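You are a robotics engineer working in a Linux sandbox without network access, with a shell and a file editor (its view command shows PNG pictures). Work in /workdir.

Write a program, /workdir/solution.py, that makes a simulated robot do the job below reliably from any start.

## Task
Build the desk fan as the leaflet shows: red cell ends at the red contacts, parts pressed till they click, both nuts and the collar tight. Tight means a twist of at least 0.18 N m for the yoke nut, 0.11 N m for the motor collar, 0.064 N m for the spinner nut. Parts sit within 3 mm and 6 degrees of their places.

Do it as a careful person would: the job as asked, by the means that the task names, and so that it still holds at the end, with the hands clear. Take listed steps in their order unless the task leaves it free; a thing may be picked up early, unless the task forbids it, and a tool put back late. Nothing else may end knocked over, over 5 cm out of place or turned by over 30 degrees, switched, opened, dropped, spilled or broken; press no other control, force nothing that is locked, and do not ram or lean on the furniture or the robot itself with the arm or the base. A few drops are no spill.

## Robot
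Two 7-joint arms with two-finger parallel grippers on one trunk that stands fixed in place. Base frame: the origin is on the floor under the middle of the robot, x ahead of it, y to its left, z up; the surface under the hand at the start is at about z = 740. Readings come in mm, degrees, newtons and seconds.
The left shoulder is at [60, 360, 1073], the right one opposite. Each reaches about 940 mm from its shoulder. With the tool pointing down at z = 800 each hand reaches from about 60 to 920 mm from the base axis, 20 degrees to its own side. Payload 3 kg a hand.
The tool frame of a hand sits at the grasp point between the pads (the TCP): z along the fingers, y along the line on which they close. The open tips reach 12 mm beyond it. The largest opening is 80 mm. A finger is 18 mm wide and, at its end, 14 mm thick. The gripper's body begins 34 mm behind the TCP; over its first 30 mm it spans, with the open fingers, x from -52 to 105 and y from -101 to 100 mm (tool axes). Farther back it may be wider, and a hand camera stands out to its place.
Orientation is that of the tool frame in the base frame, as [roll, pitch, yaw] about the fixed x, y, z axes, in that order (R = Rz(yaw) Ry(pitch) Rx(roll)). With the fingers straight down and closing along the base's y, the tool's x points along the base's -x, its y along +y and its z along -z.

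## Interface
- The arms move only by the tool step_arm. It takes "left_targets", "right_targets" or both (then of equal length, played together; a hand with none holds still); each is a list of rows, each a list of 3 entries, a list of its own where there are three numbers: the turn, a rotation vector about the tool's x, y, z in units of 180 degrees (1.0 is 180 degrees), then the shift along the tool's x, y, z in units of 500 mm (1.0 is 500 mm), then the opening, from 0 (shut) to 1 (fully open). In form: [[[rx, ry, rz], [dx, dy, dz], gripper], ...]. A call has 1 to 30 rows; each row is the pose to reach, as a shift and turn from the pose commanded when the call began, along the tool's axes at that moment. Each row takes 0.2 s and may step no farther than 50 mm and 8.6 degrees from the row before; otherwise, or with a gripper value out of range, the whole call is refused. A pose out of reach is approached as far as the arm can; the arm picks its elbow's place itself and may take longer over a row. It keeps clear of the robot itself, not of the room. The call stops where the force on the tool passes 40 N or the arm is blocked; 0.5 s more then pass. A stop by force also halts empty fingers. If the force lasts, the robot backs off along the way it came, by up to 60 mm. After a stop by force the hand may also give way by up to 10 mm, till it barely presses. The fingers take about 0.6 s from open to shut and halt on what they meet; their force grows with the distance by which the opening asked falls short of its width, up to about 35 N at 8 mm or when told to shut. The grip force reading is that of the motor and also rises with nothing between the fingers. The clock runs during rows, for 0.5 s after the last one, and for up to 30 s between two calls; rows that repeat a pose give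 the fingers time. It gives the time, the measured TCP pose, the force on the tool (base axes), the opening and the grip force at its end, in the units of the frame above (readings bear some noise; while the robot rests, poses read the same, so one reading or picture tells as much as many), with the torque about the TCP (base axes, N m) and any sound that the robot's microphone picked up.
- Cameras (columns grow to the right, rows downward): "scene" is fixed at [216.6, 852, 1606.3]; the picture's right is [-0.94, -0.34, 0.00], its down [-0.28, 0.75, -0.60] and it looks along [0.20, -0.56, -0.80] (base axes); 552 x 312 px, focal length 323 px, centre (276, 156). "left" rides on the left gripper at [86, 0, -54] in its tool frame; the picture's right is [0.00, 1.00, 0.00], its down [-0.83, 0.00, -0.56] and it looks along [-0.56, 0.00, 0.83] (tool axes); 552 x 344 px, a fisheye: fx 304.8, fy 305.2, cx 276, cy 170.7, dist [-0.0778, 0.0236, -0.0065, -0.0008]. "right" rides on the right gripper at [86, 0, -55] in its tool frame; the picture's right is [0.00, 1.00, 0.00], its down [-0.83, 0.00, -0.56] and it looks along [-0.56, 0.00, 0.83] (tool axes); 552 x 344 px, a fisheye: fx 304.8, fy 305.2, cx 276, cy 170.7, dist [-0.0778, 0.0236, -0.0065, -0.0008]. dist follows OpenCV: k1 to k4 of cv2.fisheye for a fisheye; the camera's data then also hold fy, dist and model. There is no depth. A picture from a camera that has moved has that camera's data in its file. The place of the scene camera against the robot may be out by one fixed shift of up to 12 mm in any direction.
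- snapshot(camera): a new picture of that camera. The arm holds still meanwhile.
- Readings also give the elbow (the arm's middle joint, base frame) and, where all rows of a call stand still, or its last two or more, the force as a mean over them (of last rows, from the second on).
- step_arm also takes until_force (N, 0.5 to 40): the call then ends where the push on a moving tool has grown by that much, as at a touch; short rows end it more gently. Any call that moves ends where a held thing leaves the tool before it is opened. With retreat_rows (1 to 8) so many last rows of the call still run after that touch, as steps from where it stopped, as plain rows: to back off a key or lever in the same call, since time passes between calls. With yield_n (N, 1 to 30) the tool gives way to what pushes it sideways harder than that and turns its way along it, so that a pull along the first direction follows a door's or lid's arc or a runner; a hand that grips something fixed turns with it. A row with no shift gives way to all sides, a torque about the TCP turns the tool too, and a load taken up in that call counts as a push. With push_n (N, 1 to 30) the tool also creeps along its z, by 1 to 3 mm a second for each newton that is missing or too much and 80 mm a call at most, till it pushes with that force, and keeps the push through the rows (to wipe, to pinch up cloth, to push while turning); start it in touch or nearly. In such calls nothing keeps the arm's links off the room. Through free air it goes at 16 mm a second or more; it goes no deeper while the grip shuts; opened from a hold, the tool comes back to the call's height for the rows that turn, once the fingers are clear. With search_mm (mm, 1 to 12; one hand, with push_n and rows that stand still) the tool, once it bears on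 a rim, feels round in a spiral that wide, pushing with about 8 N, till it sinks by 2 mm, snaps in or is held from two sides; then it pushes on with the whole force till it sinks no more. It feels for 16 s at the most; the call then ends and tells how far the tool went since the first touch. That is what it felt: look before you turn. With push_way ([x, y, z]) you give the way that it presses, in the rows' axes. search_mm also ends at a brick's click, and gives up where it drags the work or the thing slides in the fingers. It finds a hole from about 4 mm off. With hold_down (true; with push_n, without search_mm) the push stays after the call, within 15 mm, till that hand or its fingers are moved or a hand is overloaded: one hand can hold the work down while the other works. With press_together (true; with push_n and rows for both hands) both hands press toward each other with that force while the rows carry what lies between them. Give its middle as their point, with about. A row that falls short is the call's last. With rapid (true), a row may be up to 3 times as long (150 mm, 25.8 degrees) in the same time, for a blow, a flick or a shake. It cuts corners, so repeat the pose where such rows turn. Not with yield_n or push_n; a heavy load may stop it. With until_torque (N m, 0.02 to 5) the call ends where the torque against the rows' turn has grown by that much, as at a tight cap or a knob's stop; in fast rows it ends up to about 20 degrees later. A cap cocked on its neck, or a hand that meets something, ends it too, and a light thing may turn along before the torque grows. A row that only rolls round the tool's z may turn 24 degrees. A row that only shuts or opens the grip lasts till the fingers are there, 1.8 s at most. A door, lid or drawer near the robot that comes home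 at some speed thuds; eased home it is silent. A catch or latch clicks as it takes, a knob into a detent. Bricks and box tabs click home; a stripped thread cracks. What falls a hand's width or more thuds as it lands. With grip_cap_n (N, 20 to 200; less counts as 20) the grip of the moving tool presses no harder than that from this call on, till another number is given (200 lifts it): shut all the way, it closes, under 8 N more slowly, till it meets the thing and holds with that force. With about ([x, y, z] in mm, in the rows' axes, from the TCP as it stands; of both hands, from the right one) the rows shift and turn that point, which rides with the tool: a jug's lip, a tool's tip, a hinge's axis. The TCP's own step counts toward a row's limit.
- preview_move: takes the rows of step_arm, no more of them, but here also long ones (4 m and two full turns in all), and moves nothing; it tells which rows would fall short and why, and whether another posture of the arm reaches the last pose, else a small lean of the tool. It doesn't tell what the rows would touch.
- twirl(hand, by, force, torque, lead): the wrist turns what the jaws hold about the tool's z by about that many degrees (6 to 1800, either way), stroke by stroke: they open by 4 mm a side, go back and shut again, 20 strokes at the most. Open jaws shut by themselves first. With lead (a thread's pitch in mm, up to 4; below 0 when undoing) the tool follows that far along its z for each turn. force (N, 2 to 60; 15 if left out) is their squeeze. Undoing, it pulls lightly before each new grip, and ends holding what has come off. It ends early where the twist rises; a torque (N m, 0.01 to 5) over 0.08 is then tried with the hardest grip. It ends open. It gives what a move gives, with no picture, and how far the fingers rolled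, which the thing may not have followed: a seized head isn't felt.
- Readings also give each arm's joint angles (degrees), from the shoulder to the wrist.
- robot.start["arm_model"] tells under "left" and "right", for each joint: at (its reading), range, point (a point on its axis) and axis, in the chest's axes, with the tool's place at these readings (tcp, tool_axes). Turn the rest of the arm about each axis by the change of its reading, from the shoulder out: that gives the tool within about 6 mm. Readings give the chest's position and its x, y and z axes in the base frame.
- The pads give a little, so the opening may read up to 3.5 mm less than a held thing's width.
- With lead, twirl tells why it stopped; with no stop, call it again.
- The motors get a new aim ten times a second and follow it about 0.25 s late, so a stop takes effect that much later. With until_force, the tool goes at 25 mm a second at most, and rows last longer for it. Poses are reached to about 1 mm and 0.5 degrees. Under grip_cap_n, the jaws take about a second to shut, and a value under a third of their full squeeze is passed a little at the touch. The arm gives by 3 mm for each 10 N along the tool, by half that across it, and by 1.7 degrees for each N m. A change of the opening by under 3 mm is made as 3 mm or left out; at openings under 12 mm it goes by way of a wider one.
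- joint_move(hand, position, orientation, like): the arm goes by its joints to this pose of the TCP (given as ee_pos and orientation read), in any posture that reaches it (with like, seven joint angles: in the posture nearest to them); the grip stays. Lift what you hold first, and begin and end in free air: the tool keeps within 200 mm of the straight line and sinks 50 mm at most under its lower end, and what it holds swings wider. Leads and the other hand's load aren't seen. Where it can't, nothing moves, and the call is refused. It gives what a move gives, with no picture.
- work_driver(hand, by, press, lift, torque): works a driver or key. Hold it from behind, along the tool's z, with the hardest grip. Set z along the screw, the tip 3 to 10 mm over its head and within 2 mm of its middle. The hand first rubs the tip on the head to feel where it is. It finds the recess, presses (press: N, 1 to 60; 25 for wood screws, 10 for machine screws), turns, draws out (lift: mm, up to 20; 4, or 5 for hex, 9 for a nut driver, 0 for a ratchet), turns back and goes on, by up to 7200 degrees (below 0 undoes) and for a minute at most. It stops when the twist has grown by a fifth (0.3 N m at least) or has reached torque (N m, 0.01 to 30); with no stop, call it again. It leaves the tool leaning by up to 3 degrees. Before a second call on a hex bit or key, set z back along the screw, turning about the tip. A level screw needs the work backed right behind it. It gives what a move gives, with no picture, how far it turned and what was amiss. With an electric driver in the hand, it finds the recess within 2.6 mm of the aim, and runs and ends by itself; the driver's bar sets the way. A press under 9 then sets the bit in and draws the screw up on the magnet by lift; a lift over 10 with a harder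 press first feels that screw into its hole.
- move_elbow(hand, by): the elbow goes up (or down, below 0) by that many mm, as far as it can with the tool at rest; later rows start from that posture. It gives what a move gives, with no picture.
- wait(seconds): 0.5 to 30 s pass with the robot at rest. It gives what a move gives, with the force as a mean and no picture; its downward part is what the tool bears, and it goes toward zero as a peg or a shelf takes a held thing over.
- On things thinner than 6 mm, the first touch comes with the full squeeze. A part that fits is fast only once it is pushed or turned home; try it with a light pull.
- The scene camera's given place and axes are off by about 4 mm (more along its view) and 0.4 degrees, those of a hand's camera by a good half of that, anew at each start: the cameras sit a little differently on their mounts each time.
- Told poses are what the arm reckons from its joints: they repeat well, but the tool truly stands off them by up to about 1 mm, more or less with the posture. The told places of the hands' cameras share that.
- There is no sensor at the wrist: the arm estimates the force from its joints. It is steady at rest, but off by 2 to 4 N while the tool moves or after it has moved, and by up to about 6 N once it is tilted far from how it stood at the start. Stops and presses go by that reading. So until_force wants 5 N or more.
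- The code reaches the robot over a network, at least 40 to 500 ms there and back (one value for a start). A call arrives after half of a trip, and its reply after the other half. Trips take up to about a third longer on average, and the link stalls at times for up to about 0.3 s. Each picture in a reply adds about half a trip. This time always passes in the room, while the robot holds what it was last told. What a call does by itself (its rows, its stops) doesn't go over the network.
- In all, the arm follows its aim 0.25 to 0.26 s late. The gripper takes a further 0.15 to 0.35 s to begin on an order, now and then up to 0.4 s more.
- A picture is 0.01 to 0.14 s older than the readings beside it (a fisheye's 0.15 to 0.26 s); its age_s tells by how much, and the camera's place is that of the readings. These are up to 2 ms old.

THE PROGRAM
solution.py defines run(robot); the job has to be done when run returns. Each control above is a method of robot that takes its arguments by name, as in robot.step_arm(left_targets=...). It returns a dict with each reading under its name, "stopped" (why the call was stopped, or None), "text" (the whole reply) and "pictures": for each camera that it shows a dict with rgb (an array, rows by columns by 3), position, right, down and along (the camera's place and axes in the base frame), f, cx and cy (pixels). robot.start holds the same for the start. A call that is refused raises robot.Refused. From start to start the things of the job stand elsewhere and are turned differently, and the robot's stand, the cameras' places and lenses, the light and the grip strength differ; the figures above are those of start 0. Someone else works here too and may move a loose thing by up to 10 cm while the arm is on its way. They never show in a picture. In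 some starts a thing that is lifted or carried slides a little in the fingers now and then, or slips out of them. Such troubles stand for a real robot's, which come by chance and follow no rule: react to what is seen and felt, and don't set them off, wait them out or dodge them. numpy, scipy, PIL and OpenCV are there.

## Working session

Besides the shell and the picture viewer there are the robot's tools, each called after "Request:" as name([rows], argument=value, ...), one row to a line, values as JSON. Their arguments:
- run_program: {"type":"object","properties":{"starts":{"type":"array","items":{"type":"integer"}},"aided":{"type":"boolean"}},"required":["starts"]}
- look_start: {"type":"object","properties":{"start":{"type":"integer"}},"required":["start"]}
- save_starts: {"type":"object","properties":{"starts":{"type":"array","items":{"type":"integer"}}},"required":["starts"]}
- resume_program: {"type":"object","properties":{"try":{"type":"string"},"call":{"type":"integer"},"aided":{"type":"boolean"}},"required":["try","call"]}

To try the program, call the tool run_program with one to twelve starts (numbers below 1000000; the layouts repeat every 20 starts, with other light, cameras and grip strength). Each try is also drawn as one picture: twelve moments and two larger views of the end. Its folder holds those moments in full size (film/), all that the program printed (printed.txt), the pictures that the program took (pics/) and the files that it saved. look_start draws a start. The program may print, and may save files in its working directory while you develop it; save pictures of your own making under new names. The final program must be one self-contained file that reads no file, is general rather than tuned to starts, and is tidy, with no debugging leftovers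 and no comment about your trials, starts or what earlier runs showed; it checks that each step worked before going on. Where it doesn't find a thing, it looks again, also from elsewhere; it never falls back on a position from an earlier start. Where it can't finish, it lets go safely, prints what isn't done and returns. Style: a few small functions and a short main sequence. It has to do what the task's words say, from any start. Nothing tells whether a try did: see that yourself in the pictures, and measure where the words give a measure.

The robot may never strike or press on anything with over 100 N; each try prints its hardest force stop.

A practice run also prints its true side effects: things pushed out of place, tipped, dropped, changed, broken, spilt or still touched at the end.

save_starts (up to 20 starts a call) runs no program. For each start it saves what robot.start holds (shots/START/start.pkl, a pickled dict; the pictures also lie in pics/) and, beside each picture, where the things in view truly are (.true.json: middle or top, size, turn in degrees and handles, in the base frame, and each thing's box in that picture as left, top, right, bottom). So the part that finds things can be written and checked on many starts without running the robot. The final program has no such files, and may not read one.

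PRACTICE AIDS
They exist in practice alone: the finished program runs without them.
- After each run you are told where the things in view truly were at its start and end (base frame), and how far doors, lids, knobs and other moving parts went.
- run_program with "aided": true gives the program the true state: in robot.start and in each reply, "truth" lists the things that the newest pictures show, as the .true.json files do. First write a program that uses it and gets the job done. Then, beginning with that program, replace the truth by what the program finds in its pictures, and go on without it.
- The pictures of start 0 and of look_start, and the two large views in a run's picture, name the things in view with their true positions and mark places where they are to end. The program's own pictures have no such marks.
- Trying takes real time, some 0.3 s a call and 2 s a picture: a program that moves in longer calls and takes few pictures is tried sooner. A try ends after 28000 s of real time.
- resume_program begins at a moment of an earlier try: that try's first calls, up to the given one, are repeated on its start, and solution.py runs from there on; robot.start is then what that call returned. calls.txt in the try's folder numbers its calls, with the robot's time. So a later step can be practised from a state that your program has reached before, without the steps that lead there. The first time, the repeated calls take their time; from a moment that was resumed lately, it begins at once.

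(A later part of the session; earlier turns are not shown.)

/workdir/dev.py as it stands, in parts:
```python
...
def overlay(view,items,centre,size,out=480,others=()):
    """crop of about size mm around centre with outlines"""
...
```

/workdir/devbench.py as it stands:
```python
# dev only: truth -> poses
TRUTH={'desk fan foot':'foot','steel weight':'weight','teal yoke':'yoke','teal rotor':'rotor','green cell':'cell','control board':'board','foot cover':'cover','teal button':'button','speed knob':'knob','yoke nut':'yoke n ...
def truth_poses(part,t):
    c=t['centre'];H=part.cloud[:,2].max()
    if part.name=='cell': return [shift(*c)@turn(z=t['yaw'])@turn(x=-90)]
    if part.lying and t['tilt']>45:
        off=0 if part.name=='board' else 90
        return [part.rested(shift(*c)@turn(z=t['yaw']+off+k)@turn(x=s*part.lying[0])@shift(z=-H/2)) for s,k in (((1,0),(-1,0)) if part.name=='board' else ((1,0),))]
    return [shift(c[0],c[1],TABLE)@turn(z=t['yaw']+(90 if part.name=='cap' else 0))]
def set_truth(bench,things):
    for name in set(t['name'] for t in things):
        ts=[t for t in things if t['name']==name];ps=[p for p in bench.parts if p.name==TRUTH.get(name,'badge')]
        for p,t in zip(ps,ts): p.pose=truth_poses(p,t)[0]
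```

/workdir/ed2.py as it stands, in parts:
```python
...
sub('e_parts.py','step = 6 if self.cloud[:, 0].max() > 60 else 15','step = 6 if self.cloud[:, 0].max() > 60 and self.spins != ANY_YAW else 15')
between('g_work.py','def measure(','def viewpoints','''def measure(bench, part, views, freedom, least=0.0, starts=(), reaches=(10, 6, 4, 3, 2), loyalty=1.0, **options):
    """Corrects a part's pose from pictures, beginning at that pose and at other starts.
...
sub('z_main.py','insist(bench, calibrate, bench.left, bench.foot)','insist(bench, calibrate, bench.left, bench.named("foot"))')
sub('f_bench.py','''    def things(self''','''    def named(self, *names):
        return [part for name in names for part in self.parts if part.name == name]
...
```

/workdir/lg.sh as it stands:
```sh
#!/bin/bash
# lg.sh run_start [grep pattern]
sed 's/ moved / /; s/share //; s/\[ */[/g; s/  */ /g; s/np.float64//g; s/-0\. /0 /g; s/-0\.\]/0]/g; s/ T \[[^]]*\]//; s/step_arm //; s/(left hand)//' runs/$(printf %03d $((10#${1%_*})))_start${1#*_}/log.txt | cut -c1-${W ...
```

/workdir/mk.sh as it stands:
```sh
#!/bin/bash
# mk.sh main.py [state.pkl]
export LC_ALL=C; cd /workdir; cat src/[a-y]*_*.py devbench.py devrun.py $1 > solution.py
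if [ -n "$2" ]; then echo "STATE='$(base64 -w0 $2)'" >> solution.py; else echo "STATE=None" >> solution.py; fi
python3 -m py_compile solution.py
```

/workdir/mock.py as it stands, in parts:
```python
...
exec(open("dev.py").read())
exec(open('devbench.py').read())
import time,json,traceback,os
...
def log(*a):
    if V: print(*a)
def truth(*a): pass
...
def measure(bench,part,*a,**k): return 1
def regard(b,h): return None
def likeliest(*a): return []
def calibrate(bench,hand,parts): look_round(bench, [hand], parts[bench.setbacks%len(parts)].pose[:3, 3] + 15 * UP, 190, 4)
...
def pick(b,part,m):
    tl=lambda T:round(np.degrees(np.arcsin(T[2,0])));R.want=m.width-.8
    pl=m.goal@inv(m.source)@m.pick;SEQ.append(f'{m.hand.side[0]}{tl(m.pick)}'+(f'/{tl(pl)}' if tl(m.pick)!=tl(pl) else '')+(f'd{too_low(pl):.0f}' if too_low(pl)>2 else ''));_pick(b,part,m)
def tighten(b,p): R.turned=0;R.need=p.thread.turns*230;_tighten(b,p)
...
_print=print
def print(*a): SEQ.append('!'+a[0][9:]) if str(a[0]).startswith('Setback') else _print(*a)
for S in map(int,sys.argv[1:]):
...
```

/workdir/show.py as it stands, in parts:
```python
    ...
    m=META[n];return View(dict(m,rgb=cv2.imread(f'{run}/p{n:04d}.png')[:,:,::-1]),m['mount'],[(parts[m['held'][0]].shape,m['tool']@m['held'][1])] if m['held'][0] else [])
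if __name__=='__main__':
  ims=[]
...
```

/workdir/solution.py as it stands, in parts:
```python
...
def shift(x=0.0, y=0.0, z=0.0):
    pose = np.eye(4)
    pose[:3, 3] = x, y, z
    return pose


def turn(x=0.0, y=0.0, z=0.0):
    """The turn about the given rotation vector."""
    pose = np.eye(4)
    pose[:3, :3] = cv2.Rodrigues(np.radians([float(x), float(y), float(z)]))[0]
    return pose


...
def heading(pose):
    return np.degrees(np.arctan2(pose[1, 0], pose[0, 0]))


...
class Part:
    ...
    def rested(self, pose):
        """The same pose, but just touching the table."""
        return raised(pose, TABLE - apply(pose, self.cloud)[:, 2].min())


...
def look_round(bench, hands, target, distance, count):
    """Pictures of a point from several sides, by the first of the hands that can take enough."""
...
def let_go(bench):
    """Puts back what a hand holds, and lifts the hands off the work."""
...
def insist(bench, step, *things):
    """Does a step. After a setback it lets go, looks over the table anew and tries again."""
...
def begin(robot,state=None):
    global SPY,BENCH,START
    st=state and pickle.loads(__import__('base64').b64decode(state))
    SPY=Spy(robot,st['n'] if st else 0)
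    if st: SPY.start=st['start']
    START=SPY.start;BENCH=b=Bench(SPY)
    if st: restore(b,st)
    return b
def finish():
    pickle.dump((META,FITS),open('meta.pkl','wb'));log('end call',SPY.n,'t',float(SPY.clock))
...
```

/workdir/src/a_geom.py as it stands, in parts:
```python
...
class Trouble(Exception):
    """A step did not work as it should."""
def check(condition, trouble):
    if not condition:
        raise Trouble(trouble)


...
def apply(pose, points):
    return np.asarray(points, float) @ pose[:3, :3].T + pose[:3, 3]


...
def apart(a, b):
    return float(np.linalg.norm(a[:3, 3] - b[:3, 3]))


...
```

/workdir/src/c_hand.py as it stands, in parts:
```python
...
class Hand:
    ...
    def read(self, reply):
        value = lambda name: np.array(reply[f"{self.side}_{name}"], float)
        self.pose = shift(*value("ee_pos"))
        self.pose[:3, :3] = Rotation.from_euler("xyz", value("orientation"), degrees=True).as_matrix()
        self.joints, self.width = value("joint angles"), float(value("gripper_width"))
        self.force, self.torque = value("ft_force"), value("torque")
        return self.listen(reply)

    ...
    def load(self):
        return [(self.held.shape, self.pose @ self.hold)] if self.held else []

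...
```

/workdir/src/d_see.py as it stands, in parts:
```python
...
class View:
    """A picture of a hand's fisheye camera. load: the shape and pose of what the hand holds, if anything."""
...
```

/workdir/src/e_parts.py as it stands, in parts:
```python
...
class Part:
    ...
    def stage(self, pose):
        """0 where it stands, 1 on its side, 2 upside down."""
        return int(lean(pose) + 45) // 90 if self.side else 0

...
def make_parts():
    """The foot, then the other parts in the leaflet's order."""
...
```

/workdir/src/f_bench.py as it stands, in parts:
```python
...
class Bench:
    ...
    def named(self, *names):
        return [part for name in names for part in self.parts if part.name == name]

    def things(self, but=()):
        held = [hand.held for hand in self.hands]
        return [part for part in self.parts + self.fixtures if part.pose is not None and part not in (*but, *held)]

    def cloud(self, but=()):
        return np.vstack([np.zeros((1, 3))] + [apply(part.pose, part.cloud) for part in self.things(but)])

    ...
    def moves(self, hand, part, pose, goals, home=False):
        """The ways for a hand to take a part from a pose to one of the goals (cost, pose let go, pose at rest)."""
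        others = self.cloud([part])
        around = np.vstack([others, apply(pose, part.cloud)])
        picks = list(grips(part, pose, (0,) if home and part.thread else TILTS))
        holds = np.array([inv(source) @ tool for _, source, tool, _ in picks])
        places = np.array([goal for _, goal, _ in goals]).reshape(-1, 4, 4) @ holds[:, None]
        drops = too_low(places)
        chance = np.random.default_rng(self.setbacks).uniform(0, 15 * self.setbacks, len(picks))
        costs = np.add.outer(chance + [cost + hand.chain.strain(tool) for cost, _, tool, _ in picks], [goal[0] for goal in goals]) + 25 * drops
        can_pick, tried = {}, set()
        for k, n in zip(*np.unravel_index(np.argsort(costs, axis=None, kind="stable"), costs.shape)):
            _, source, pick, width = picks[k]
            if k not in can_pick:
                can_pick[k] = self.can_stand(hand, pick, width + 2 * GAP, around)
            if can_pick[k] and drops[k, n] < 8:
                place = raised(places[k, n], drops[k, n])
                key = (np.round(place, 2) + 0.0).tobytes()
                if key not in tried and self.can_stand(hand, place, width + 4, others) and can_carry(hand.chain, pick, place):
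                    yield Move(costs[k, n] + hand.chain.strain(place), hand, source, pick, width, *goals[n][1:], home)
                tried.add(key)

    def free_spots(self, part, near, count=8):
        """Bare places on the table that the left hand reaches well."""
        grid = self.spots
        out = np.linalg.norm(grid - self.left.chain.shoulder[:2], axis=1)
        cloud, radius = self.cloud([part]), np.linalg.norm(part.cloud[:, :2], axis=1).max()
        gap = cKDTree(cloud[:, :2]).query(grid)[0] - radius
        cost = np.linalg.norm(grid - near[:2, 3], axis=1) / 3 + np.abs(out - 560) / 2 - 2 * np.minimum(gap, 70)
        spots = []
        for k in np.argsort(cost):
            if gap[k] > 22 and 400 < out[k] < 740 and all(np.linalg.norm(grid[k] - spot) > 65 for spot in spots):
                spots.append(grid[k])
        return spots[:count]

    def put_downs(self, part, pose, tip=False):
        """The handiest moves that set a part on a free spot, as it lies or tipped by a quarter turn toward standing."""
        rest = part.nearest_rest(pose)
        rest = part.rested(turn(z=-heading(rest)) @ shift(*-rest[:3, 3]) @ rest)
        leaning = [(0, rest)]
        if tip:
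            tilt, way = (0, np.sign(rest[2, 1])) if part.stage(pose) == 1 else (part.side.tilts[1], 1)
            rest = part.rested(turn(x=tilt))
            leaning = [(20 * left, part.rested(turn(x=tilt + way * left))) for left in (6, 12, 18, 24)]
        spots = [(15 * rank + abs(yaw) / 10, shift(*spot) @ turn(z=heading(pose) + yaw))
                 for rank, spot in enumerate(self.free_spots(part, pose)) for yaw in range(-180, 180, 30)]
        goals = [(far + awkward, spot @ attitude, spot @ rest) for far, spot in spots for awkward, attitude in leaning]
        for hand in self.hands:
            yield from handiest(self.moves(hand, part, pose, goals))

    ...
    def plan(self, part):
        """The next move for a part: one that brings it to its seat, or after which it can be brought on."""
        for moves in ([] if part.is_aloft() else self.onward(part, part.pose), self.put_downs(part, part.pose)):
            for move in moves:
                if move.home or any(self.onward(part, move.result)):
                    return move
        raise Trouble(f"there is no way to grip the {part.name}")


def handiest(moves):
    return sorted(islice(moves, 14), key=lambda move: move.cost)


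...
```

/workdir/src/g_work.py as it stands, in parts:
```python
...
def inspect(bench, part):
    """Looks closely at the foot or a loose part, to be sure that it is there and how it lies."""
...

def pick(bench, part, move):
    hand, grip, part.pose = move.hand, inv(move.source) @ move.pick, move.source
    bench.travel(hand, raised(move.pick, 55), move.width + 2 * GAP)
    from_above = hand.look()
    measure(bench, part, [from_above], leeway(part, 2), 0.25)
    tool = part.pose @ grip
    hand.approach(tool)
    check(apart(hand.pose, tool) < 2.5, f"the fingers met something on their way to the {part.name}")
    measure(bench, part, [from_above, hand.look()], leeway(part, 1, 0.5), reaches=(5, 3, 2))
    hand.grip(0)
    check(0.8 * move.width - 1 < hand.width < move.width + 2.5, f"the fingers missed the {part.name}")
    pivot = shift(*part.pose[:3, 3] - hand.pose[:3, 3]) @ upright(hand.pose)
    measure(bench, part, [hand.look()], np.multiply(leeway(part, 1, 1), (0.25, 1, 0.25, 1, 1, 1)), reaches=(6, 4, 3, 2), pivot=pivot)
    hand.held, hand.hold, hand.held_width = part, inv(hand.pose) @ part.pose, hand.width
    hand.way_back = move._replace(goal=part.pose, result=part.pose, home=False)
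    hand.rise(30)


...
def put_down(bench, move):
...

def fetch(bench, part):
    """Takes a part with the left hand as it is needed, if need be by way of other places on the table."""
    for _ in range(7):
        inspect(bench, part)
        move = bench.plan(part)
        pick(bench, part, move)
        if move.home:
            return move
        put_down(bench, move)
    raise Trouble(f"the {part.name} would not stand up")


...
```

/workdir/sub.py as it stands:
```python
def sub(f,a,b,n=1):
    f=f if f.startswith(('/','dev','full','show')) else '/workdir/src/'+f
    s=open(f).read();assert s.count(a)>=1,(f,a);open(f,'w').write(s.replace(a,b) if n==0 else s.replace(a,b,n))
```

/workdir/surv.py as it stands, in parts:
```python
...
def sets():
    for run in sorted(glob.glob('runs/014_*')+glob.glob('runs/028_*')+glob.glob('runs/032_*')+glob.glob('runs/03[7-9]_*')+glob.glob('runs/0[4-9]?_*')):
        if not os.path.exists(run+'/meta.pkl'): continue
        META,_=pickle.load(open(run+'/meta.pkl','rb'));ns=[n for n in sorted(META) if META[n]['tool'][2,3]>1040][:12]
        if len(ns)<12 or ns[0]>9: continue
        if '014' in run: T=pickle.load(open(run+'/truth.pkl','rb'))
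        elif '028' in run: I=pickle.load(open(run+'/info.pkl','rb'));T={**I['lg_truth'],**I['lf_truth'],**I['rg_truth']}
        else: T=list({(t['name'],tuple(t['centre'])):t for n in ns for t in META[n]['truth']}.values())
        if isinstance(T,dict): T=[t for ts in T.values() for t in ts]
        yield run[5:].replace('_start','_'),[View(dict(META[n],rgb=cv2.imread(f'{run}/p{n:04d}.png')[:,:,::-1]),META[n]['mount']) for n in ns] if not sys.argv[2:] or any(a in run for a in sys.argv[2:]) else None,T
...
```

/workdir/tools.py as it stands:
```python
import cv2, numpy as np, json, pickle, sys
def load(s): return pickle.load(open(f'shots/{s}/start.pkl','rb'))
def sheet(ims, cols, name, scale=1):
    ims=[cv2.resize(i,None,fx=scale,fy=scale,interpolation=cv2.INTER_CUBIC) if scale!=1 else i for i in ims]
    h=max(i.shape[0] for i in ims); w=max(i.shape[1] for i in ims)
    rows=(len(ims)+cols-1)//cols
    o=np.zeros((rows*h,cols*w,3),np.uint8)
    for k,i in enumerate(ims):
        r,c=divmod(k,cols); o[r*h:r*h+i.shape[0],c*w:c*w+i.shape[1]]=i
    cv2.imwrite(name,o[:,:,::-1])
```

```bash
cd /workdir; python3 - <<'E'
from sub import sub
sub('f_bench.py','''    def free_spots(self, part, near, count=8):
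        """Bare places on the table that the left hand reaches well."""
        grid = self.spots
''','''    def free_spots(self, part, near, avoid, count=8):
        """Bare places on the table that the left hand reaches well, far from the poses to avoid."""
        grid = self.spots
        for pose in avoid:
            grid = grid[np.linalg.norm(grid - pose[:2, 3], axis=1) > 200]
''')
sub('f_bench.py','def put_downs(self, part, pose, tip=False):','def put_downs(self, part, pose, tip=False, avoid=()):')
sub('f_bench.py','self.free_spots(part, pose))','self.free_spots(part, pose, avoid))')
sub('f_bench.py','''        raise Trouble(f"there is no way to grip the {part.name}")
''','''        return None
''')
sub('g_work.py','''def fetch(bench, part):''','''def make_room(bench, part):
    """Moves away the loose thing that crowds a part most, or its seat if the part can be gripped."""
    place = part.home if any(bench.put_downs(part, part.pose)) else part.pose

    def crowding(other):
        points = other.points()
        return (points[:, 2] - np.linalg.norm(points[:, :2] - place[:2, 3], axis=1) / 1.5).max()

    other = max(bench.things([part, bench.foot, *bench.foot.riders, *bench.fixtures]), key=crowding, default=None)
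    check(other and apart(other.pose, place) < 220, f"there is no way to grip the {part.name}")
    inspect(bench, other)
    move = next(bench.put_downs(other, other.pose, avoid=(part.pose, part.home)), None)
    check(move, f"there is no way to make room for the {part.name}")
    pick(bench, other, move)
    put_down(bench, move)


def fetch(bench, part):''')
sub('g_work.py','''        pick(bench, part, move)
        if move.home:
''','''        if move is None:
            make_room(bench, part)
            continue
        pick(bench, part, move)
        if move.home:
''')
sub('g_work.py','f"the {part.name} would not stand up"','f"the {part.name} could not be brought to its seat"')
sub('/workdir/mock.py',"SEQ.append(f'{m.hand.side[0]}{tl(m.pick)}'","SEQ.append((f'({part.name})' if part is not p else '')+f'{m.hand.side[0]}{tl(m.pick)}'")
sub('/workdir/mock.py',"def print(*a): SEQ.append('!'+a[0][9:]) if str(a[0]).startswith('Setback') else _print(*a)","def print(*a): SEQ.append('!'+a[0][9:]) if str(a[0]).startswith('Setback') else _print(*a,flush=True)")
E
python3 mock.py 10; sleep 300; cat v/m0.txt | cut -c1-420
```

```text
10 r439 t1418 sw11 cpu45 board:l45/-32>l0 cell:l30>l15 cell:l30>l15 weight:l15 cover:l30 button:(drum)l0>l0 yoke nut:l0>w26(10s) cap:l-15 motor:l-30/54>l0 collar:l0>w70 spinner nut:l0>w70
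1 r536 t1517 sw8 cpu49 board:l15>l-30/53d4>l0 weight:l15 cover:l15 yoke nut:l0>w26(11s) cap:r0>l0 cap:r30>l-30/54d4>l0>short[ 328. -217.  881.] motor:l45/-33>l0 collar:l-30>l0>w70(8s) spinner nut:l0>w70 badge:l-15
2 r630 t1423 sw4 cpu46 board:l0>l-30/53d4>l0 yoke nut:l0>w26(11s) cap:r-15/51>l0 cap:r0>l0 motor:l-15/57d2>l0 collar:l-15>l0>w70 spinner nut:l0>w70
3 r485 t1392 sw7 cpu43 board:l0>l-30/53d4>l0 cell:l15 cell:l15 weight:l15 cover:l30 yoke nut:l0>w26(10s) cap:l-30/54d4>l0 motor:r-30/54>l0 collar:l0>w70 spinner nut:l0>w70
4 r451 t1459 sw9 cpu44 board:l-30/53d4>l0 cell:l30>l15 cell:l30>l0 cover:l15 yoke nut:l0>w26(11s) cap:l15>l-30/54d4>l0 motor:r-30/54>l0 collar:l0>w70 spinner nut:l0>w70 badge:l-30
5 r614 t1455 sw7 cpu44 board:l45/-32>l0 yoke nut:l0>w26(9s) cap:r0>l0 cap:r-15/51>l0 motor:r-30/54>l0 collar:l0>w70 spinner nut:l0>w70 badge:r0>l0
6 r481 t1342 sw8 cpu38 board:l45/-32>l0 cell:l15 cover:l30 knob:l15 yoke nut:l0>w26(10s) cap:l-15/51>l0 motor:l45/-33>l0 collar:l0>w70 spinner nut:l0>w70 guard:l-15
7 r610 t1438 sw8 cpu41 board:l-30/53d4>l0 yoke nut:l0>w26(10s) cap:r-30/54d4>l0 cap:r-30/54d4>l0 motor:r-30/54>l0 collar:l-15>l0>w70 spinner nut:l0>w70
8 r648 t1425 sw6 cpu38 board:l45/-32>l0 yoke nut:l0>w26(10s) cap:l-30/54d4>l0 cap:r30/-36>l0 motor:r-30/54>l0 collar:l-30>l0>w70 spinner nut:l0>w70
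9 r471 t1415 sw12 cpu36 board:l45/-32>l0 cell:l30>short[345. 329. 935.] cell:l15>short[344. 284. 837.] yoke nut:l0>w26(9s) cap:l-15/51>l0 cap:l0>l30/-36>l0 motor:l45/-33>l0 collar:l0>w70 spinner nut:l0>w70
11 r416 t1462 sw12 cpu41 board:l0>l45/-32>l0 cell:l15 cell:l15 cover:l30 yoke nut:l0>w26(10s) cap:r-15/51>l0 cap:l-15/51>l0 motor:l-15>l-30/54>l0 collar:l0>w70 spinner nut:l0>w70
12 r460 t1454 sw11 cpu38 board:r45/-32>l0>short[ 350. -204. 1010.] cell:l45>l0 cell:l45>l-15 yoke nut:l0>w26(9s) cap:l-30/54d4>l0 motor:r-30/54>l0 collar:l0>w70 spinner nut:l0>w70
13 r540 t1343 sw6 cpu38 board:l45/-32>l0 cell:l15 cell:l15 yoke nut:l0>w26(10s) cap:l-30/54d4>l0 motor:l-15/57d2>l0 collar:l0>w70 spinner nut:l0>w70 badge:l-30
14 r594 t1375 sw5 cpu45 board:l45/-32>l0 yoke nut:l0>w26(11s) cap:r-30/54d4>l0 cap:r-30/54d4>l0 motor:l-15/57d2>l0 collar:l0>w70 spinner nut:l0>w70 badge:l-15
15 r457 t1672 sw10 cpu52 board:l-30/53d4>l0 cell:l15>l0 cell:l15>l0 weight:l45>l0 cover:l30 button:l15 yoke nut:l0>w26(12s) cap:FAIL>!there is no way to grip the cap cap:r45/-33>l0 motor:l-30/54>l0 collar:l0>w70 spinner nut:l0>w70 badge:l-15
16 r451 t1368 sw12 cpu38 board:l15 cover:l15 button:l30 yoke nut:l0>w26(10s) cap:l-30/54d4>l0 cap:l45/-33>l15 motor:r-30/54>l0 collar:l0>w70 spinner nut:l0>w70 badge:l-15
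17 r572 t1437 sw7 cpu47 board:l0>l-30/53d4>l0 cell:l15 weight:l15 cover:l15 yoke nut:l-15>l0>w26(13s) cap:r-30/54d4>l0 cap:r45/-33>l0 motor:l-30/54>l0 collar:l0>w70 spinner nut:l0>w70
18 r465 t1519 sw13 cpu46 board:l15>r45/-32>l0 cell:l30>l0 cell:l45>l0 cover:l15 yoke nut:l0>w26(12s) cap:l45/-33>l0 cap:l-15/51>l0 motor:r45/-33>l0 collar:l0>w70 spinner nut:l0>w70
19 r566 t1685 sw15 cpu52 board:l0>r45/-32>l0 yoke nut:l0>w26(10s) cap:FAIL>!there is no way to grip the cap cap:r0>l-30/54d4>l0 motor:r-30/54>l0 collar:l0>w70 spinner nut:l0>w70 badge:l-15
```

```bash
cd /workdir; python3 - <<'E'
from sub import sub
sub('f_bench.py','+ 25 * drops','+ 30 * drops ** 2')
E
cat > t10.py <<'E'
def topple(b,part,frm,to):
    inspect(b,part);real=part.stage
    pose=part.pose;part.tumbled=True
    if frm==0: part.stage=lambda p:2
    leaning=[(20*r,part.rested(turn(x=to-r))) for r in (6,12,18,24)];rest=part.rested(turn(x=to))
    spots=[(15*k+abs(y)/10,shift(*s)@turn(z=heading(pose)+y)) for k,s in enumerate(b.free_spots(part,pose,())) for y in range(-180,180,30)]
    goals=[(a+c,s@t,s@rest) for a,s in spots for c,t in leaning]
    mv=next((m for h in b.hands for m in handiest(b.moves(h,part,pose,goals))),None)
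    part.stage=real
    check(mv,'no topple')
    pick(b,part,mv);put_down(b,mv)
    pts=part.points();vs=look_round(b,b.hands,pts.mean(0),130+np.ptp(pts,axis=0).max()/2,3)
    log('TOPPLED',part.name,to,[v.n for v in vs]);truth(part.name)
def stand(b,part):
    for _ in range(5):
        inspect(b,part);log('STAGE',part.name,part.stage(part.pose));truth(part.name)
        if not part.stage(part.pose): return
        mv=b.plan(part);check(mv,'no plan');pick(b,part,mv);put_down(b,mv)
def run(robot):
    b=begin(robot,None)
    import re
    m=re.search(r'start(\d+)',os.getcwd());k=int(m.group(1)) if m else int(b.left.pose[0,3]*10);log('k',k,os.getcwd())
    names=[('button','weight'),('knob','yoke nut'),('collar','yoke'),('spinner nut',),('badge',),('cap',)][k%6]
    try:
        insist(b,find_all);insist(b,calibrate,b.right,b.named('guard'));insist(b,calibrate,b.left,b.named('foot'))
        for p in b.parts[1:]: p.onto.pose
        for name in names:
            p=b.named(name)[0]
            p.onto=b.foot;p.seat=shift(z=70)
            try:
                inspect(b,p);t=p.side.tilts
                if not p.stage(p.pose): topple(b,p,0,t[1])
                if len(t)>2: topple(b,p,1,180)
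                stand(b,p)
            except Trouble as e: log('TROUBLE',e);let_go(b)
    except Exception: log(traceback.format_exc())
    finish()
E
./mk.sh t10.py; python3 -m pyflakes solution.py 2>/dev/null | grep -v "redefinition\|imported but" | head; (python3 mock.py 15 19 > v/m0.txt 2>&1; F=1 python3 mock.py 0 2 5 7 8 14 17 19 1 3 9 11 >> v/m0.txt 2>&1) & (T=1 python3 mock.py 0 1 2 3 4 5 6 7 > v/m1.txt 2>&1 &) ; sleep 1; echo started
```

```text
started
```

Request:
run_program(starts=[60,61,62,63,64,65], aided=true)

```text
start 60: the program ran to its end; ended at 290 s after 141 calls; force stops 0; side effects: none; picture: runs/037_start60/film.png
truly, at the start (base frame, mm): desk fan foot middle [671.0, 236.0, 769.0], turned -29.0 degrees; steel weight middle [466.0, 548.0, 750.0], turned -88.0 degrees; teal yoke middle [490.0, 666.0, 789.0], turned -174.0 degrees; teal rotor middle [456.0, 71.0, 752.0], turned -137.0 degrees; green cell middle [488.0, 293.0, 754.0], turned -99.0 degrees; green cell middle [481.0, 250.0, 754.0], turned -99.0 degrees; control board middle [369.0, 415.0, 746.0], turned -85.0 degrees; foot cover middle [473.0, 422.0, 755.0], turned -87.0 degrees; teal button middle [545.0, 264.0, 745.0], turned -16.0 degrees; speed knob middle [482.0, -157.0, 746.0], turned -42.0 degrees; yoke nut middle [465.0, -60.0, 749.0], turned -65.0 degrees; fan drum middle [644.0, 464.0, 774.0], turned -86.0 degrees; pivot cap middle [425.0, -170.0, 747.0], turned -72.0 degrees; pivot cap middle [853.0, -89.0, 747.0], turned 9.0 degrees; fan motor middle [540.0, -201.0, 756.0], turned 69.0 degrees; motor collar middle [686.0, -213.0, 750.0], turned 22.0 degrees
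truly, at the end (base frame, mm): desk fan foot middle [671.0, 236.0, 769.0], turned -29.0 degrees; steel weight middle [420.0, 757.0, 750.0], turned -24.0 degrees; teal yoke middle [490.0, 666.0, 789.0], turned -174.0 degrees; teal rotor middle [456.0, 71.0, 752.0], turned -137.0 degrees; green cell middle [488.0, 293.0, 754.0], turned -99.0 degrees; green cell middle [481.0, 250.0, 754.0], turned -99.0 degrees; foot cover middle [473.0, 422.0, 755.0], turned -87.0 degrees; speed knob middle [482.0, -157.0, 746.0], turned -42.0 degrees; yoke nut middle [465.0, -60.0, 749.0], turned -65.0 degrees; fan drum middle [644.0, 464.0, 774.0], turned -86.0 degrees; pivot cap middle [425.0, -170.0, 747.0], turned -72.0 degrees; pivot cap middle [853.0, -89.0, 747.0], turned 9.0 degrees; fan motor middle [540.0, -201.0, 756.0], turned 69.0 degrees; motor collar middle [686.0, -213.0, 750.0], turned 22.0 degrees; spinner nut middle [478.0, -242.0, 746.0], turned -22.0 degrees; fan guard middle [654.0, -4.0, 752.0], turned -108.0 degrees

start 61: the program ran to its end; ended at 484 s after 213 calls; force stops 0; side effects: none; picture: runs/037_start61/film.png
truly, at the start (base frame, mm): desk fan foot middle [532.0, 109.0, 769.0], turned -79.0 degrees; steel weight middle [312.0, 521.0, 750.0], turned 59.0 degrees; teal yoke middle [580.0, 492.0, 789.0], turned 168.0 degrees; teal rotor middle [359.0, -51.0, 752.0], turned -14.0 degrees; green cell middle [402.0, 211.0, 754.0], turned -88.0 degrees; green cell middle [403.0, 167.0, 754.0], turned -88.0 degrees; control board middle [305.0, 197.0, 746.0], turned -141.0 degrees; foot cover middle [364.0, 338.0, 755.0], turned -82.0 degrees; teal button middle [649.0, 184.0, 745.0], turned 97.0 degrees; speed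 knob middle [356.0, 89.0, 746.0], turned 100.0 degrees; yoke nut middle [423.0, -165.0, 749.0], turned 86.0 degrees; fan drum middle [560.0, 326.0, 774.0], turned -89.0 degrees; pivot cap middle [644.0, -203.0, 747.0], turned 174.0 degrees; pivot cap middle [594.0, -246.0, 747.0], turned 25.0 degrees; fan motor middle [725.0, -122.0, 756.0], turned -158.0 degrees; motor collar middle [543.0, -336.0, 750.0], turned -3.0 degrees
truly, at the end (base frame, mm): desk fan foot middle [532.0, 109.0, 769.0], turned -79.0 degrees; steel weight middle [312.0, 521.0, 750.0], turned 59.0 degrees; teal yoke middle [580.0, 492.0, 789.0], turned 168.0 degrees; teal rotor middle [359.0, -51.0, 752.0], turned -14.0 degrees; green cell middle [402.0, 211.0, 754.0], turned -88.0 degrees; green cell middle [403.0, 167.0, 754.0], turned -88.0 degrees; control board middle [305.0, 197.0, 746.0], turned -141.0 degrees; foot cover middle [364.0, 338.0, 755.0], turned -82.0 degrees; speed knob middle [465.0, 12.0, 746.0], turned -89.0 degrees; yoke nut middle [320.0, -201.0, 749.0], turned -133.0 degrees; fan drum middle [560.0, 326.0, 774.0], turned -89.0 degrees; pivot cap middle [644.0, -203.0, 747.0], turned 174.0 degrees; pivot cap middle [594.0, -246.0, 747.0], turned 25.0 degrees; fan motor middle [725.0, -122.0, 756.0], turned -158.0 degrees; motor collar middle [543.0, -336.0, 750.0], turned -3.0 degrees; spinner nut middle [404.0, -251.0, 746.0], turned -98.0 degrees
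Setback: not found: cell

start 62: the program ran to its end; ended at 214 s after 99 calls; force stops 0; side effects: none; picture: runs/037_start62/film.png
truly, at the start (base frame, mm): desk fan foot middle [665.0, 184.0, 769.0], turned -93.0 degrees; steel weight middle [479.0, 553.0, 750.0], turned -89.0 degrees; teal yoke middle [697.0, 544.0, 789.0], turned 170.0 degrees; teal rotor middle [515.0, -3.0, 752.0], turned -93.0 degrees; green cell middle [455.0, 251.0, 754.0], turned -72.0 degrees; green cell middle [469.0, 209.0, 754.0], turned -72.0 degrees; control board middle [495.0, 130.0, 746.0], turned -21.0 degrees; foot cover middle [506.0, 386.0, 755.0], turned -95.0 degrees; teal button middle [792.0, 151.0, 745.0], turned -25.0 degrees; speed knob middle [473.0, -98.0, 746.0], turned 104.0 degrees; yoke nut middle [554.0, -121.0, 749.0], turned -19.0 degrees; fan drum middle [691.0, 386.0, 774.0], turned -90.0 degrees; pivot cap middle [618.0, -268.0, 747.0], turned -110.0 degrees; pivot cap middle [756.0, -152.0, 747.0], turned -165.0 degrees; fan motor middle [464.0, -230.0, 756.0], turned -30.0 degrees; motor collar middle [661.0, -171.0, 750.0], turned 53.0 degrees
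truly, at the end (base frame, mm): desk fan foot middle [665.0, 184.0, 769.0], turned -93.0 degrees; steel weight middle [479.0, 553.0, 750.0], turned -89.0 degrees; teal yoke middle [697.0, 544.0, 789.0], turned 170.0 degrees; teal rotor middle [515.0, -3.0, 752.0], turned -93.0 degrees; green cell middle [455.0, 251.0, 754.0], turned -72.0 degrees; green cell middle [469.0, 209.0, 754.0], turned -72.0 degrees; control board middle [495.0, 130.0, 746.0], turned -21.0 degrees; foot cover middle [506.0, 386.0, 755.0], turned -95.0 degrees; speed knob middle [473.0, -98.0, 746.0], turned 104.0 degrees; yoke nut middle [554.0, -121.0, 749.0], turned -19.0 degrees; fan drum middle [691.0, 386.0, 774.0], turned -90.0 degrees; pivot cap middle [618.0, -268.0, 747.0], turned -110.0 degrees; pivot cap middle [756.0, -152.0, 747.0], turned -165.0 degrees; fan motor middle [464.0, -230.0, 756.0], turned -30.0 degrees; motor collar middle [535.0, 204.0, 751.0], turned -66.0 degrees; spinner nut middle [424.0, -163.0, 746.0], turned -3.0 degrees

start 63: the program ran to its end; ended at 208 s after 90 calls; force stops 0; side effects: none; picture: runs/037_start63/film.png
truly, at the start (base frame, mm): desk fan foot middle [504.0, 164.0, 769.0], turned 8.0 degrees; steel weight middle [302.0, 548.0, 750.0], turned -128.0 degrees; teal yoke middle [458.0, 582.0, 789.0], turned 154.0 degrees; teal rotor middle [347.0, -25.0, 752.0], turned -89.0 degrees; green cell middle [316.0, 241.0, 754.0], turned -69.0 degrees; green cell middle [331.0, 200.0, 754.0], turned -69.0 degrees; control board middle [266.0, -133.0, 746.0], turned -60.0 degrees; foot cover middle [301.0, 405.0, 755.0], turned 1.0 degrees; teal button middle [330.0, 134.0, 745.0], turned 76.0 degrees;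 speed knob middle [290.0, -224.0, 746.0], turned -161.0 degrees; yoke nut middle [376.0, -171.0, 749.0], turned -21.0 degrees; fan drum middle [499.0, 368.0, 774.0], turned -71.0 degrees; pivot cap middle [441.0, -301.0, 747.0], turned 33.0 degrees; pivot cap middle [505.0, -119.0, 747.0], turned -121.0 degrees; fan motor middle [655.0, -118.0, 756.0], turned -43.0 degrees; motor collar middle [450.0, -135.0, 750.0], turned -90.0 degrees
truly, at the end (base frame, mm): desk fan foot middle [504.0, 164.0, 769.0], turned 8.0 degrees; steel weight middle [302.0, 548.0, 750.0], turned -128.0 degrees; teal yoke middle [458.0, 582.0, 789.0], turned 154.0 degrees; teal rotor middle [347.0, -25.0, 752.0], turned -89.0 degrees; green cell middle [316.0, 241.0, 754.0], turned -69.0 degrees; green cell middle [331.0, 200.0, 754.0], turned -69.0 degrees; control board middle [266.0, -133.0, 746.0], turned -60.0 degrees; foot cover middle [301.0, 405.0, 755.0], turned 1.0 degrees; yoke nut middle [376.0, -171.0, 749.0], turned -21.0 degrees; fan drum middle [499.0, 368.0, 774.0], turned -71.0 degrees; pivot cap middle [441.0, -301.0, 747.0], turned 33.0 degrees; pivot cap middle [505.0, -119.0, 747.0], turned -121.0 degrees; fan motor middle [655.0, -118.0, 756.0], turned -43.0 degrees; motor collar middle [450.0, -135.0, 750.0], turned -90.0 degrees; spinner nut middle [618.0, 522.0, 752.0], turned -61.0 degrees; fan guard middle [506.0, -5.0, 752.0], turned -84.0 degrees

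start 64: the program ran to its end; ended at 469 s after 238 calls; force stops 0; side effects: none; picture: runs/037_start64/film.png
truly, at the start (base frame, mm): desk fan foot middle [467.0, 168.0, 769.0], turned -106.0 degrees; steel weight middle [284.0, 614.0, 750.0], turned -20.0 degrees; teal yoke middle [526.0, 613.0, 789.0], turned 117.0 degrees; teal rotor middle [277.0, 32.0, 752.0], turned -90.0 degrees; green cell middle [306.0, 263.0, 754.0], turned -104.0 degrees; green cell middle [296.0, 220.0, 754.0], turned -104.0 degrees; control board middle [224.0, 164.0, 746.0], turned 92.0 degrees; foot cover middle [339.0, 454.0, 755.0], turned -10.0 degrees; teal button middle [360.0, 201.0, 745.0], turned 84.0 degrees; speed knob middle [298.0, -205.0, 746.0], turned 62.0 degrees; yoke nut middle [347.0, -129.0, 749.0], turned 47.0 degrees; fan drum middle [527.0, 376.0, 774.0], turned -173.0 degrees; pivot cap middle [247.0, -230.0, 747.0], turned 156.0 degrees; pivot cap middle [351.0, -278.0, 747.0], turned -155.0 degrees; fan motor middle [628.0, -290.0, 756.0], turned -86.0 degrees; motor collar middle [456.0, -144.0, 750.0], turned -65.0 degrees
truly, at the end (base frame, mm): desk fan foot middle [467.0, 168.0, 769.0], turned -106.0 degrees; steel weight middle [284.0, 614.0, 750.0], turned -20.0 degrees; teal yoke middle [526.0, 613.0, 789.0], turned 117.0 degrees; teal rotor middle [277.0, 32.0, 752.0], turned -90.0 degrees; green cell middle [306.0, 263.0, 754.0], turned -104.0 degrees; green cell middle [296.0, 220.0, 754.0], turned -104.0 degrees; control board middle [224.0, 164.0, 746.0], turned 92.0 degrees; foot cover middle [339.0, 454.0, 755.0], turned -10.0 degrees; yoke nut middle [347.0, -129.0, 749.0], turned 47.0 degrees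; fan drum middle [527.0, 376.0, 774.0], turned -173.0 degrees; pivot cap middle [351.0, -278.0, 747.0], turned -155.0 degrees; fan motor middle [628.0, -290.0, 756.0], turned -86.0 degrees; motor collar middle [456.0, -144.0, 750.0], turned -65.0 degrees; spinner nut middle [245.0, -60.0, 746.0], turned -65.0 degrees; fan guard middle [478.0, -16.0, 752.0], turned -89.0 degrees; hub cap middle [541.0, -157.0, 746.0], turned 69.0 degrees
Setback: not found: cell

start 65: the program ran to its end; ended at 294 s after 134 calls; force stops 0; side effects: none; picture: runs/037_start65/film.png
truly, at the start (base frame, mm): desk fan foot middle [624.0, 113.0, 769.0], turned -109.0 degrees; steel weight middle [419.0, 497.0, 750.0], turned -123.0 degrees; teal yoke middle [562.0, 504.0, 789.0], turned 49.0 degrees; teal rotor middle [494.0, -66.0, 752.0], turned -92.0 degrees; green cell middle [428.0, 212.0, 754.0], turned -107.0 degrees; green cell middle [415.0, 170.0, 754.0], turned -107.0 degrees; control board middle [492.0, 107.0, 746.0], turned -174.0 degrees; foot cover middle [470.0, 335.0, 755.0], turned -90.0 degrees; teal button middle [382.0, 49.0, 745.0], turned 148.0 degrees; speed knob middle [458.0, 35.0, 746.0], turned -92.0 degrees; yoke nut middle [511.0, -230.0, 749.0], turned 92.0 degrees; fan drum middle [635.0, 307.0, 774.0], turned -91.0 degrees; pivot cap middle [681.0, -259.0, 747.0], turned 138.0 degrees; pivot cap middle [594.0, -255.0, 747.0], turned -142.0 degrees; fan motor middle [659.0, -340.0, 756.0], turned -96.0 degrees; motor collar middle [591.0, -186.0, 750.0], turned -100.0 degrees
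truly, at the end (base frame, mm): desk fan foot middle [624.0, 113.0, 769.0], turned -109.0 degrees; steel weight middle [419.0, 497.0, 750.0], turned -123.0 degrees; teal yoke middle [562.0, 504.0, 789.0], turned 49.0 degrees; teal rotor middle [494.0, -66.0, 752.0], turned -92.0 degrees; green cell middle [428.0, 212.0, 754.0], turned -107.0 degrees; green cell middle [415.0, 170.0, 754.0], turned -107.0 degrees; control board middle [492.0, 107.0, 746.0], turned -174.0 degrees; foot cover middle [470.0, 335.0, 755.0], turned -90.0 degrees; teal button middle [382.0, 49.0, 745.0], turned 148.0 degrees; speed knob middle [458.0, 35.0, 746.0], turned -92.0 degrees; yoke nut middle [511.0, -230.0, 749.0], turned 92.0 degrees; fan drum middle [635.0, 307.0, 774.0], turned -91.0 degrees; pivot cap middle [420.0, -154.0, 751.0], turned 172.0 degrees; pivot cap middle [594.0, -255.0, 747.0], turned -142.0 degrees; fan motor middle [659.0, -340.0, 756.0], turned -96.0 degrees; motor collar middle [591.0, -186.0, 750.0], turned -100.0 degrees
```

```bash
cd /workdir; for s in 60 61 62 63 64 65; do echo "--- $s"; W=150 ./lg.sh 37_$s 'TOPP|STAGE|TROUB|truth|^ pick|Error|^k ' | tr -d "'" | sed 's/ truth //' | awk '{printf "%s | ", $0} END{print ""}' | cut -c1-1100; done; cat v/m0.txt v/m1.txt | cut -c1-700
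```

```text
--- 60
k 60 /workdir/runs/037_start60 |  pick button left tilt -30 48 stage 0 [562. 134.] | TOPPLED button 90 [73, 75, 77] | [(button, [565.0, 129.0, 746.0], 30.0, 90)] | TROUBLE no topple |  pick weight left tilt -30 54 stage 0 [418. 758.] | TOPPLED weight 90 [111, 113, 115] | [(weight, [431.0, 766.0, 759.0], 90.0, 90)] | STAGE weight 1 | [(weight, [431.0, 766.0, 759.0], 90.0, 90)] |  pick weight left tilt 45 -33 stage 1 [418. 758.] | STAGE weight 0 | [(weight, [420.0, 757.0, 750.0], -24.0, 0)] | 
--- 61
k 61 /workdir/runs/037_start61 |  pick knob left tilt -30 48 stage 0 [394. 62.] | TOPPLED knob 90 [103, 105, 107] | [(knob, [396.0, 53.0, 750.0], -149.0, 90)] |  pick knob left tilt 45 -21 stage 1 [466. 14.] | TOPPLED knob 180 [129, 131, 133] | [(knob, [481.0, 20.0, 750.0], 104.0, 90)] | STAGE knob 1 | [(knob, [481.0, 20.0, 750.0], 104.0, 90)] |  pick knob left tilt -15 51 stage 1 [466. 14.] | STAGE knob 0 | [(knob, [465.0, 12.0, 746.0], -89.0, 180)] |  pick yoke nut left tilt -30 54 stage 0 [322. -202.] | TOPPLED yoke nut 90 [183, 185, 187] | [(yoke nut, [333.0, -199.0, 760.0], -90.0, 90)] | STAGE yoke nut 1 | [(yoke nut, [333.0, -199.0, 760.0], -90.0, 90)] |  pick yoke nut left tilt -15 51 stage 1 [322. -202.] | STAGE yoke nut 0 | [(yoke nut, [320.0, -201.0, 749.0], -133.0, 180)] | 
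--- 62
k 62 /workdir/runs/037_start62 |  pick collar left tilt -30 54 stage 0 [562. 254.] | TOPPLED collar 90 [75, 77, 79] | [(collar, [535.0, 204.0, 751.0], -66.0, 180)] | TROUBLE the collar is not where it should be | TROUBLE no topple | 
--- 63
k 63 /workdir/runs/037_start63 |  pick spinner nut left tilt -30 48 stage 0 [610. 518.] | TOPPLED spinner nut 90 [76, 78, 80] | [] | TROUBLE no topple | 
--- 64
k 64 /workdir/runs/037_start64 |  pick badge left tilt -30 48 stage 0 [562. -154.] | TOPPLED badge 90 [106, 108, 110] | [(badge, [555.0, -160.0, 753.0], -59.0, 90)] |  pick badge left tilt -30 36 stage 1 [562. -154.] | TOPPLED badge 180 [132, 134, 136] | [(badge, [561.0, -154.0, 746.0], -34.0, 180)] | STAGE badge 2 | [(badge, [561.0, -154.0, 746.0], -34.0, 180)] |  pick badge left tilt -30 48 stage 2 [562. -154.] | STAGE badge 1 | [(badge, [561.0, -154.0, 746.0], -34.0, 180)] |  pick badge left tilt -15 51 stage 1 [562. -154.] | STAGE badge 2 | [(badge, [561.0, -154.0, 746.0], -34.0, 180)] |  pick badge left tilt -30 48 stage 2 [562. -154.] | STAGE badge 1 | [(badge, [561.0, -154.0, 746.0], -34.0, 180)] |  pick badge left tilt -30 42 stage 1 [562. -154.] | STAGE badge 2 | [(badge, [562.0, -154.0, 746.0], 159.0, 0)] |  pick badge left tilt -30 48 stage 2 [562. -154.] | 
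--- 65
k 65 /workdir/runs/037_start65 |  pick cap right tilt -15 51 stage 1 [418. -154.] | TOPPLED cap 180 [82, 84, 86] | [(cap, [407.0, -145.0, 751.0], 139.0, 180), (cap, [594.0, -255.0, 747.0], -142.0, 90)] | STAGE cap 2 | [(cap, [407.0, -145.0, 751.0], 139.0, 180), (cap, [594.0, -255.0, 747.0], -142.0, 90)] |  pick cap left tilt 45 -21 stage 2 [418. -154.] | STAGE cap 1 | [(cap, [415.0, -153.0, 747.0], 68.0, 90), (cap, [594.0, -255.0, 747.0], -142.0, 90)] |  pick cap left tilt -30 48 stage 1 [418. -154.] | STAGE cap 0 | [(cap, [420.0, -154.0, 751.0], 172.0, 0), (cap, [594.0, -255.0, 747.0], -142.0, 90)] | 
15 r457 t1728 sw9 cpu150 board:l-30/47>l0 cell:l15>l0 cell:l15>l0 weight:l45>l0 cover:l30 button:l15 yoke nut:l0>w26(13s) cap:FAIL>!there is no way to grip the cap>(cap)l0(10s) cap:l-30/48>l0 motor:l-30/54>l0 collar:l0>w70(42s) spinner nut:l0>w70(50s) badge:l-15
19 r566 t1737 sw15 cpu119 board:l0>r45/-32>l0(10s) yoke nut:l0>w26(33s) cap:FAIL>!there is no way to grip the cap>(guard)l0(31s) cap:r0>l-30/48>l15 motor:r-30/54>l0 collar:l0>w70 spinner nut:l0>w70 badge:l-15
0 r681 t1433 sw6 cpu48 board:l0>l-30/47>l0 yoke nut:l0>w26(11s) cap:l-30/48>l0 cap:r30>l0 motor:l-30/54>l0 collar:l-30>l0>w70 spinner nut:l0>w70
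0 r619 t2030 sw15 cpu186 board:l15>l-30/47>l15 weight:l-30/48>l0 button:l-30/48>l-15/51d4>l0 knob:l45/-27>l0 yoke:l45/-45>l0 yoke nut:l-30/48>l0>w26(13s) cap:l-15/51>l0 cap:FAIL>!there is no way to grip the cap>(collar)l-30(69s) motor:r-30/54>l0(18s) collar:l45/-33>l0>w70(32s) spinner nut:l-30/48>l-30/48>l0>w70(12s) badge:l45/-33>l-30/42>l0(12s)
1 r536 t2343 sw16 cpu123 board:l45/-32>l0(9s) cell:(drum)l0>l0 cell:FAIL>!there is no way to grip the cell>(guard)l0>(knob)l0>(rotor)l0(29s) weight:l-30/48>l0 cover:l30 button:l-15/51>l-30/36d2>l0 knob:l-15/51>l0 yoke:l-15/75>l0 yoke nut:r-30/48>l0>w26(17s) cap:r45/-33>l15 cap:r-30/48>l0 motor:FAIL>!there is no way to grip the motor>(collar)l45(12s) collar:l-30/54>l-30/48>l0>w70(9s) spinner nut:l-30/48>l-30/48>l0>w70(9s) badge:r-30/42>l0
```

```bash
cd /workdir; cat > und.py <<'E'
# und.py run:n:truthname ... crops round the true place
from dev import *
exec(open('devbench.py').read())
parts=make_parts();ims=[]
def gv(run,n):
    d=glob.glob(f'runs/{int(run.split("_")[0]):03d}_start'+run.split('_')[1])[0];M,F=pickle.load(open(d+'/meta.pkl','rb'));m=M[n]
    return View(dict(m,rgb=cv2.imread(f'{d}/p{n:04d}.png')[:,:,::-1]),m['mount']),m
if __name__=='__main__':
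  for a in sys.argv[1:]:
    run,ns,name=a.split(':')
    for n in ns.split(','):
        v,m=gv(run,int(n));p=[q for q in parts if q.name.startswith(name)][0];P=m['parts'][parts.index(p)][1];c=apply(P,p.cloud.mean(0))
        ts=[t for t in m['truth'] if TRUTH.get(t['name'])==p.name]
        if ts: c=np.array(min(ts,key=lambda t:np.linalg.norm(c-t['centre']))['centre'])
        ims.append(overlay(v,[],c,np.ptp(p.cloud,axis=0).max()*1.35+8,200))
  sheet(ims,9,'v/a.png')
E
python3 - <<'E'
import pickle
for s in (61,62,64):
    M,F=pickle.load(open(f'runs/037_start{s}/meta.pkl','rb'));print(s,[n for n in sorted(M) if n>90 or s==62 and n>60])
E
```

```text
61 [92, 94, 103, 105, 107, 109, 111, 113, 115, 118, 120, 129, 131, 133, 135, 137, 139, 141, 144, 146, 155, 157, 159, 161, 163, 165, 167, 169, 172, 174, 183, 185, 187, 189, 191, 193, 195, 198, 200, 209, 211, 213]
62 [62, 64, 75, 77, 79, 81, 83, 85, 90, 92, 94, 96]
64 [92, 95, 97, 106, 108, 110, 112, 114, 116, 118, 121, 123, 132, 134, 136, 138, 140, 142, 144, 147, 149, 158, 160, 162, 164, 167, 169, 178, 180, 182, 184, 187, 189, 199, 201, 203, 205, 208, 210, 219, 221, 223, 225, 228, 230]
```

```bash
cd /workdir; python3 und.py 37_60:73,75,77:button 37_60:111,113,115:weight 37_63:76,78,80:spinner 37_61:103,105,107:knob 37_61:135,137,139:knob 37_61:155,157,159:knob 37_61:183,185,187:"yoke nut" 37_61:209,211,213:"yoke nut" 37_61:161,163,165:"yoke nut" 37_62:75,77,79:collar 37_62:62,64:collar 37_62:90:yoke  37_64:106,108,110:badge 37_64:132,134,136:badge 37_64:219,221,223:badge 37_65:82,84,86:cap; python3 -c "
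from PIL import Image;print(Image.open('v/a.png').size)"
```

```text
(1800, 1000)
```

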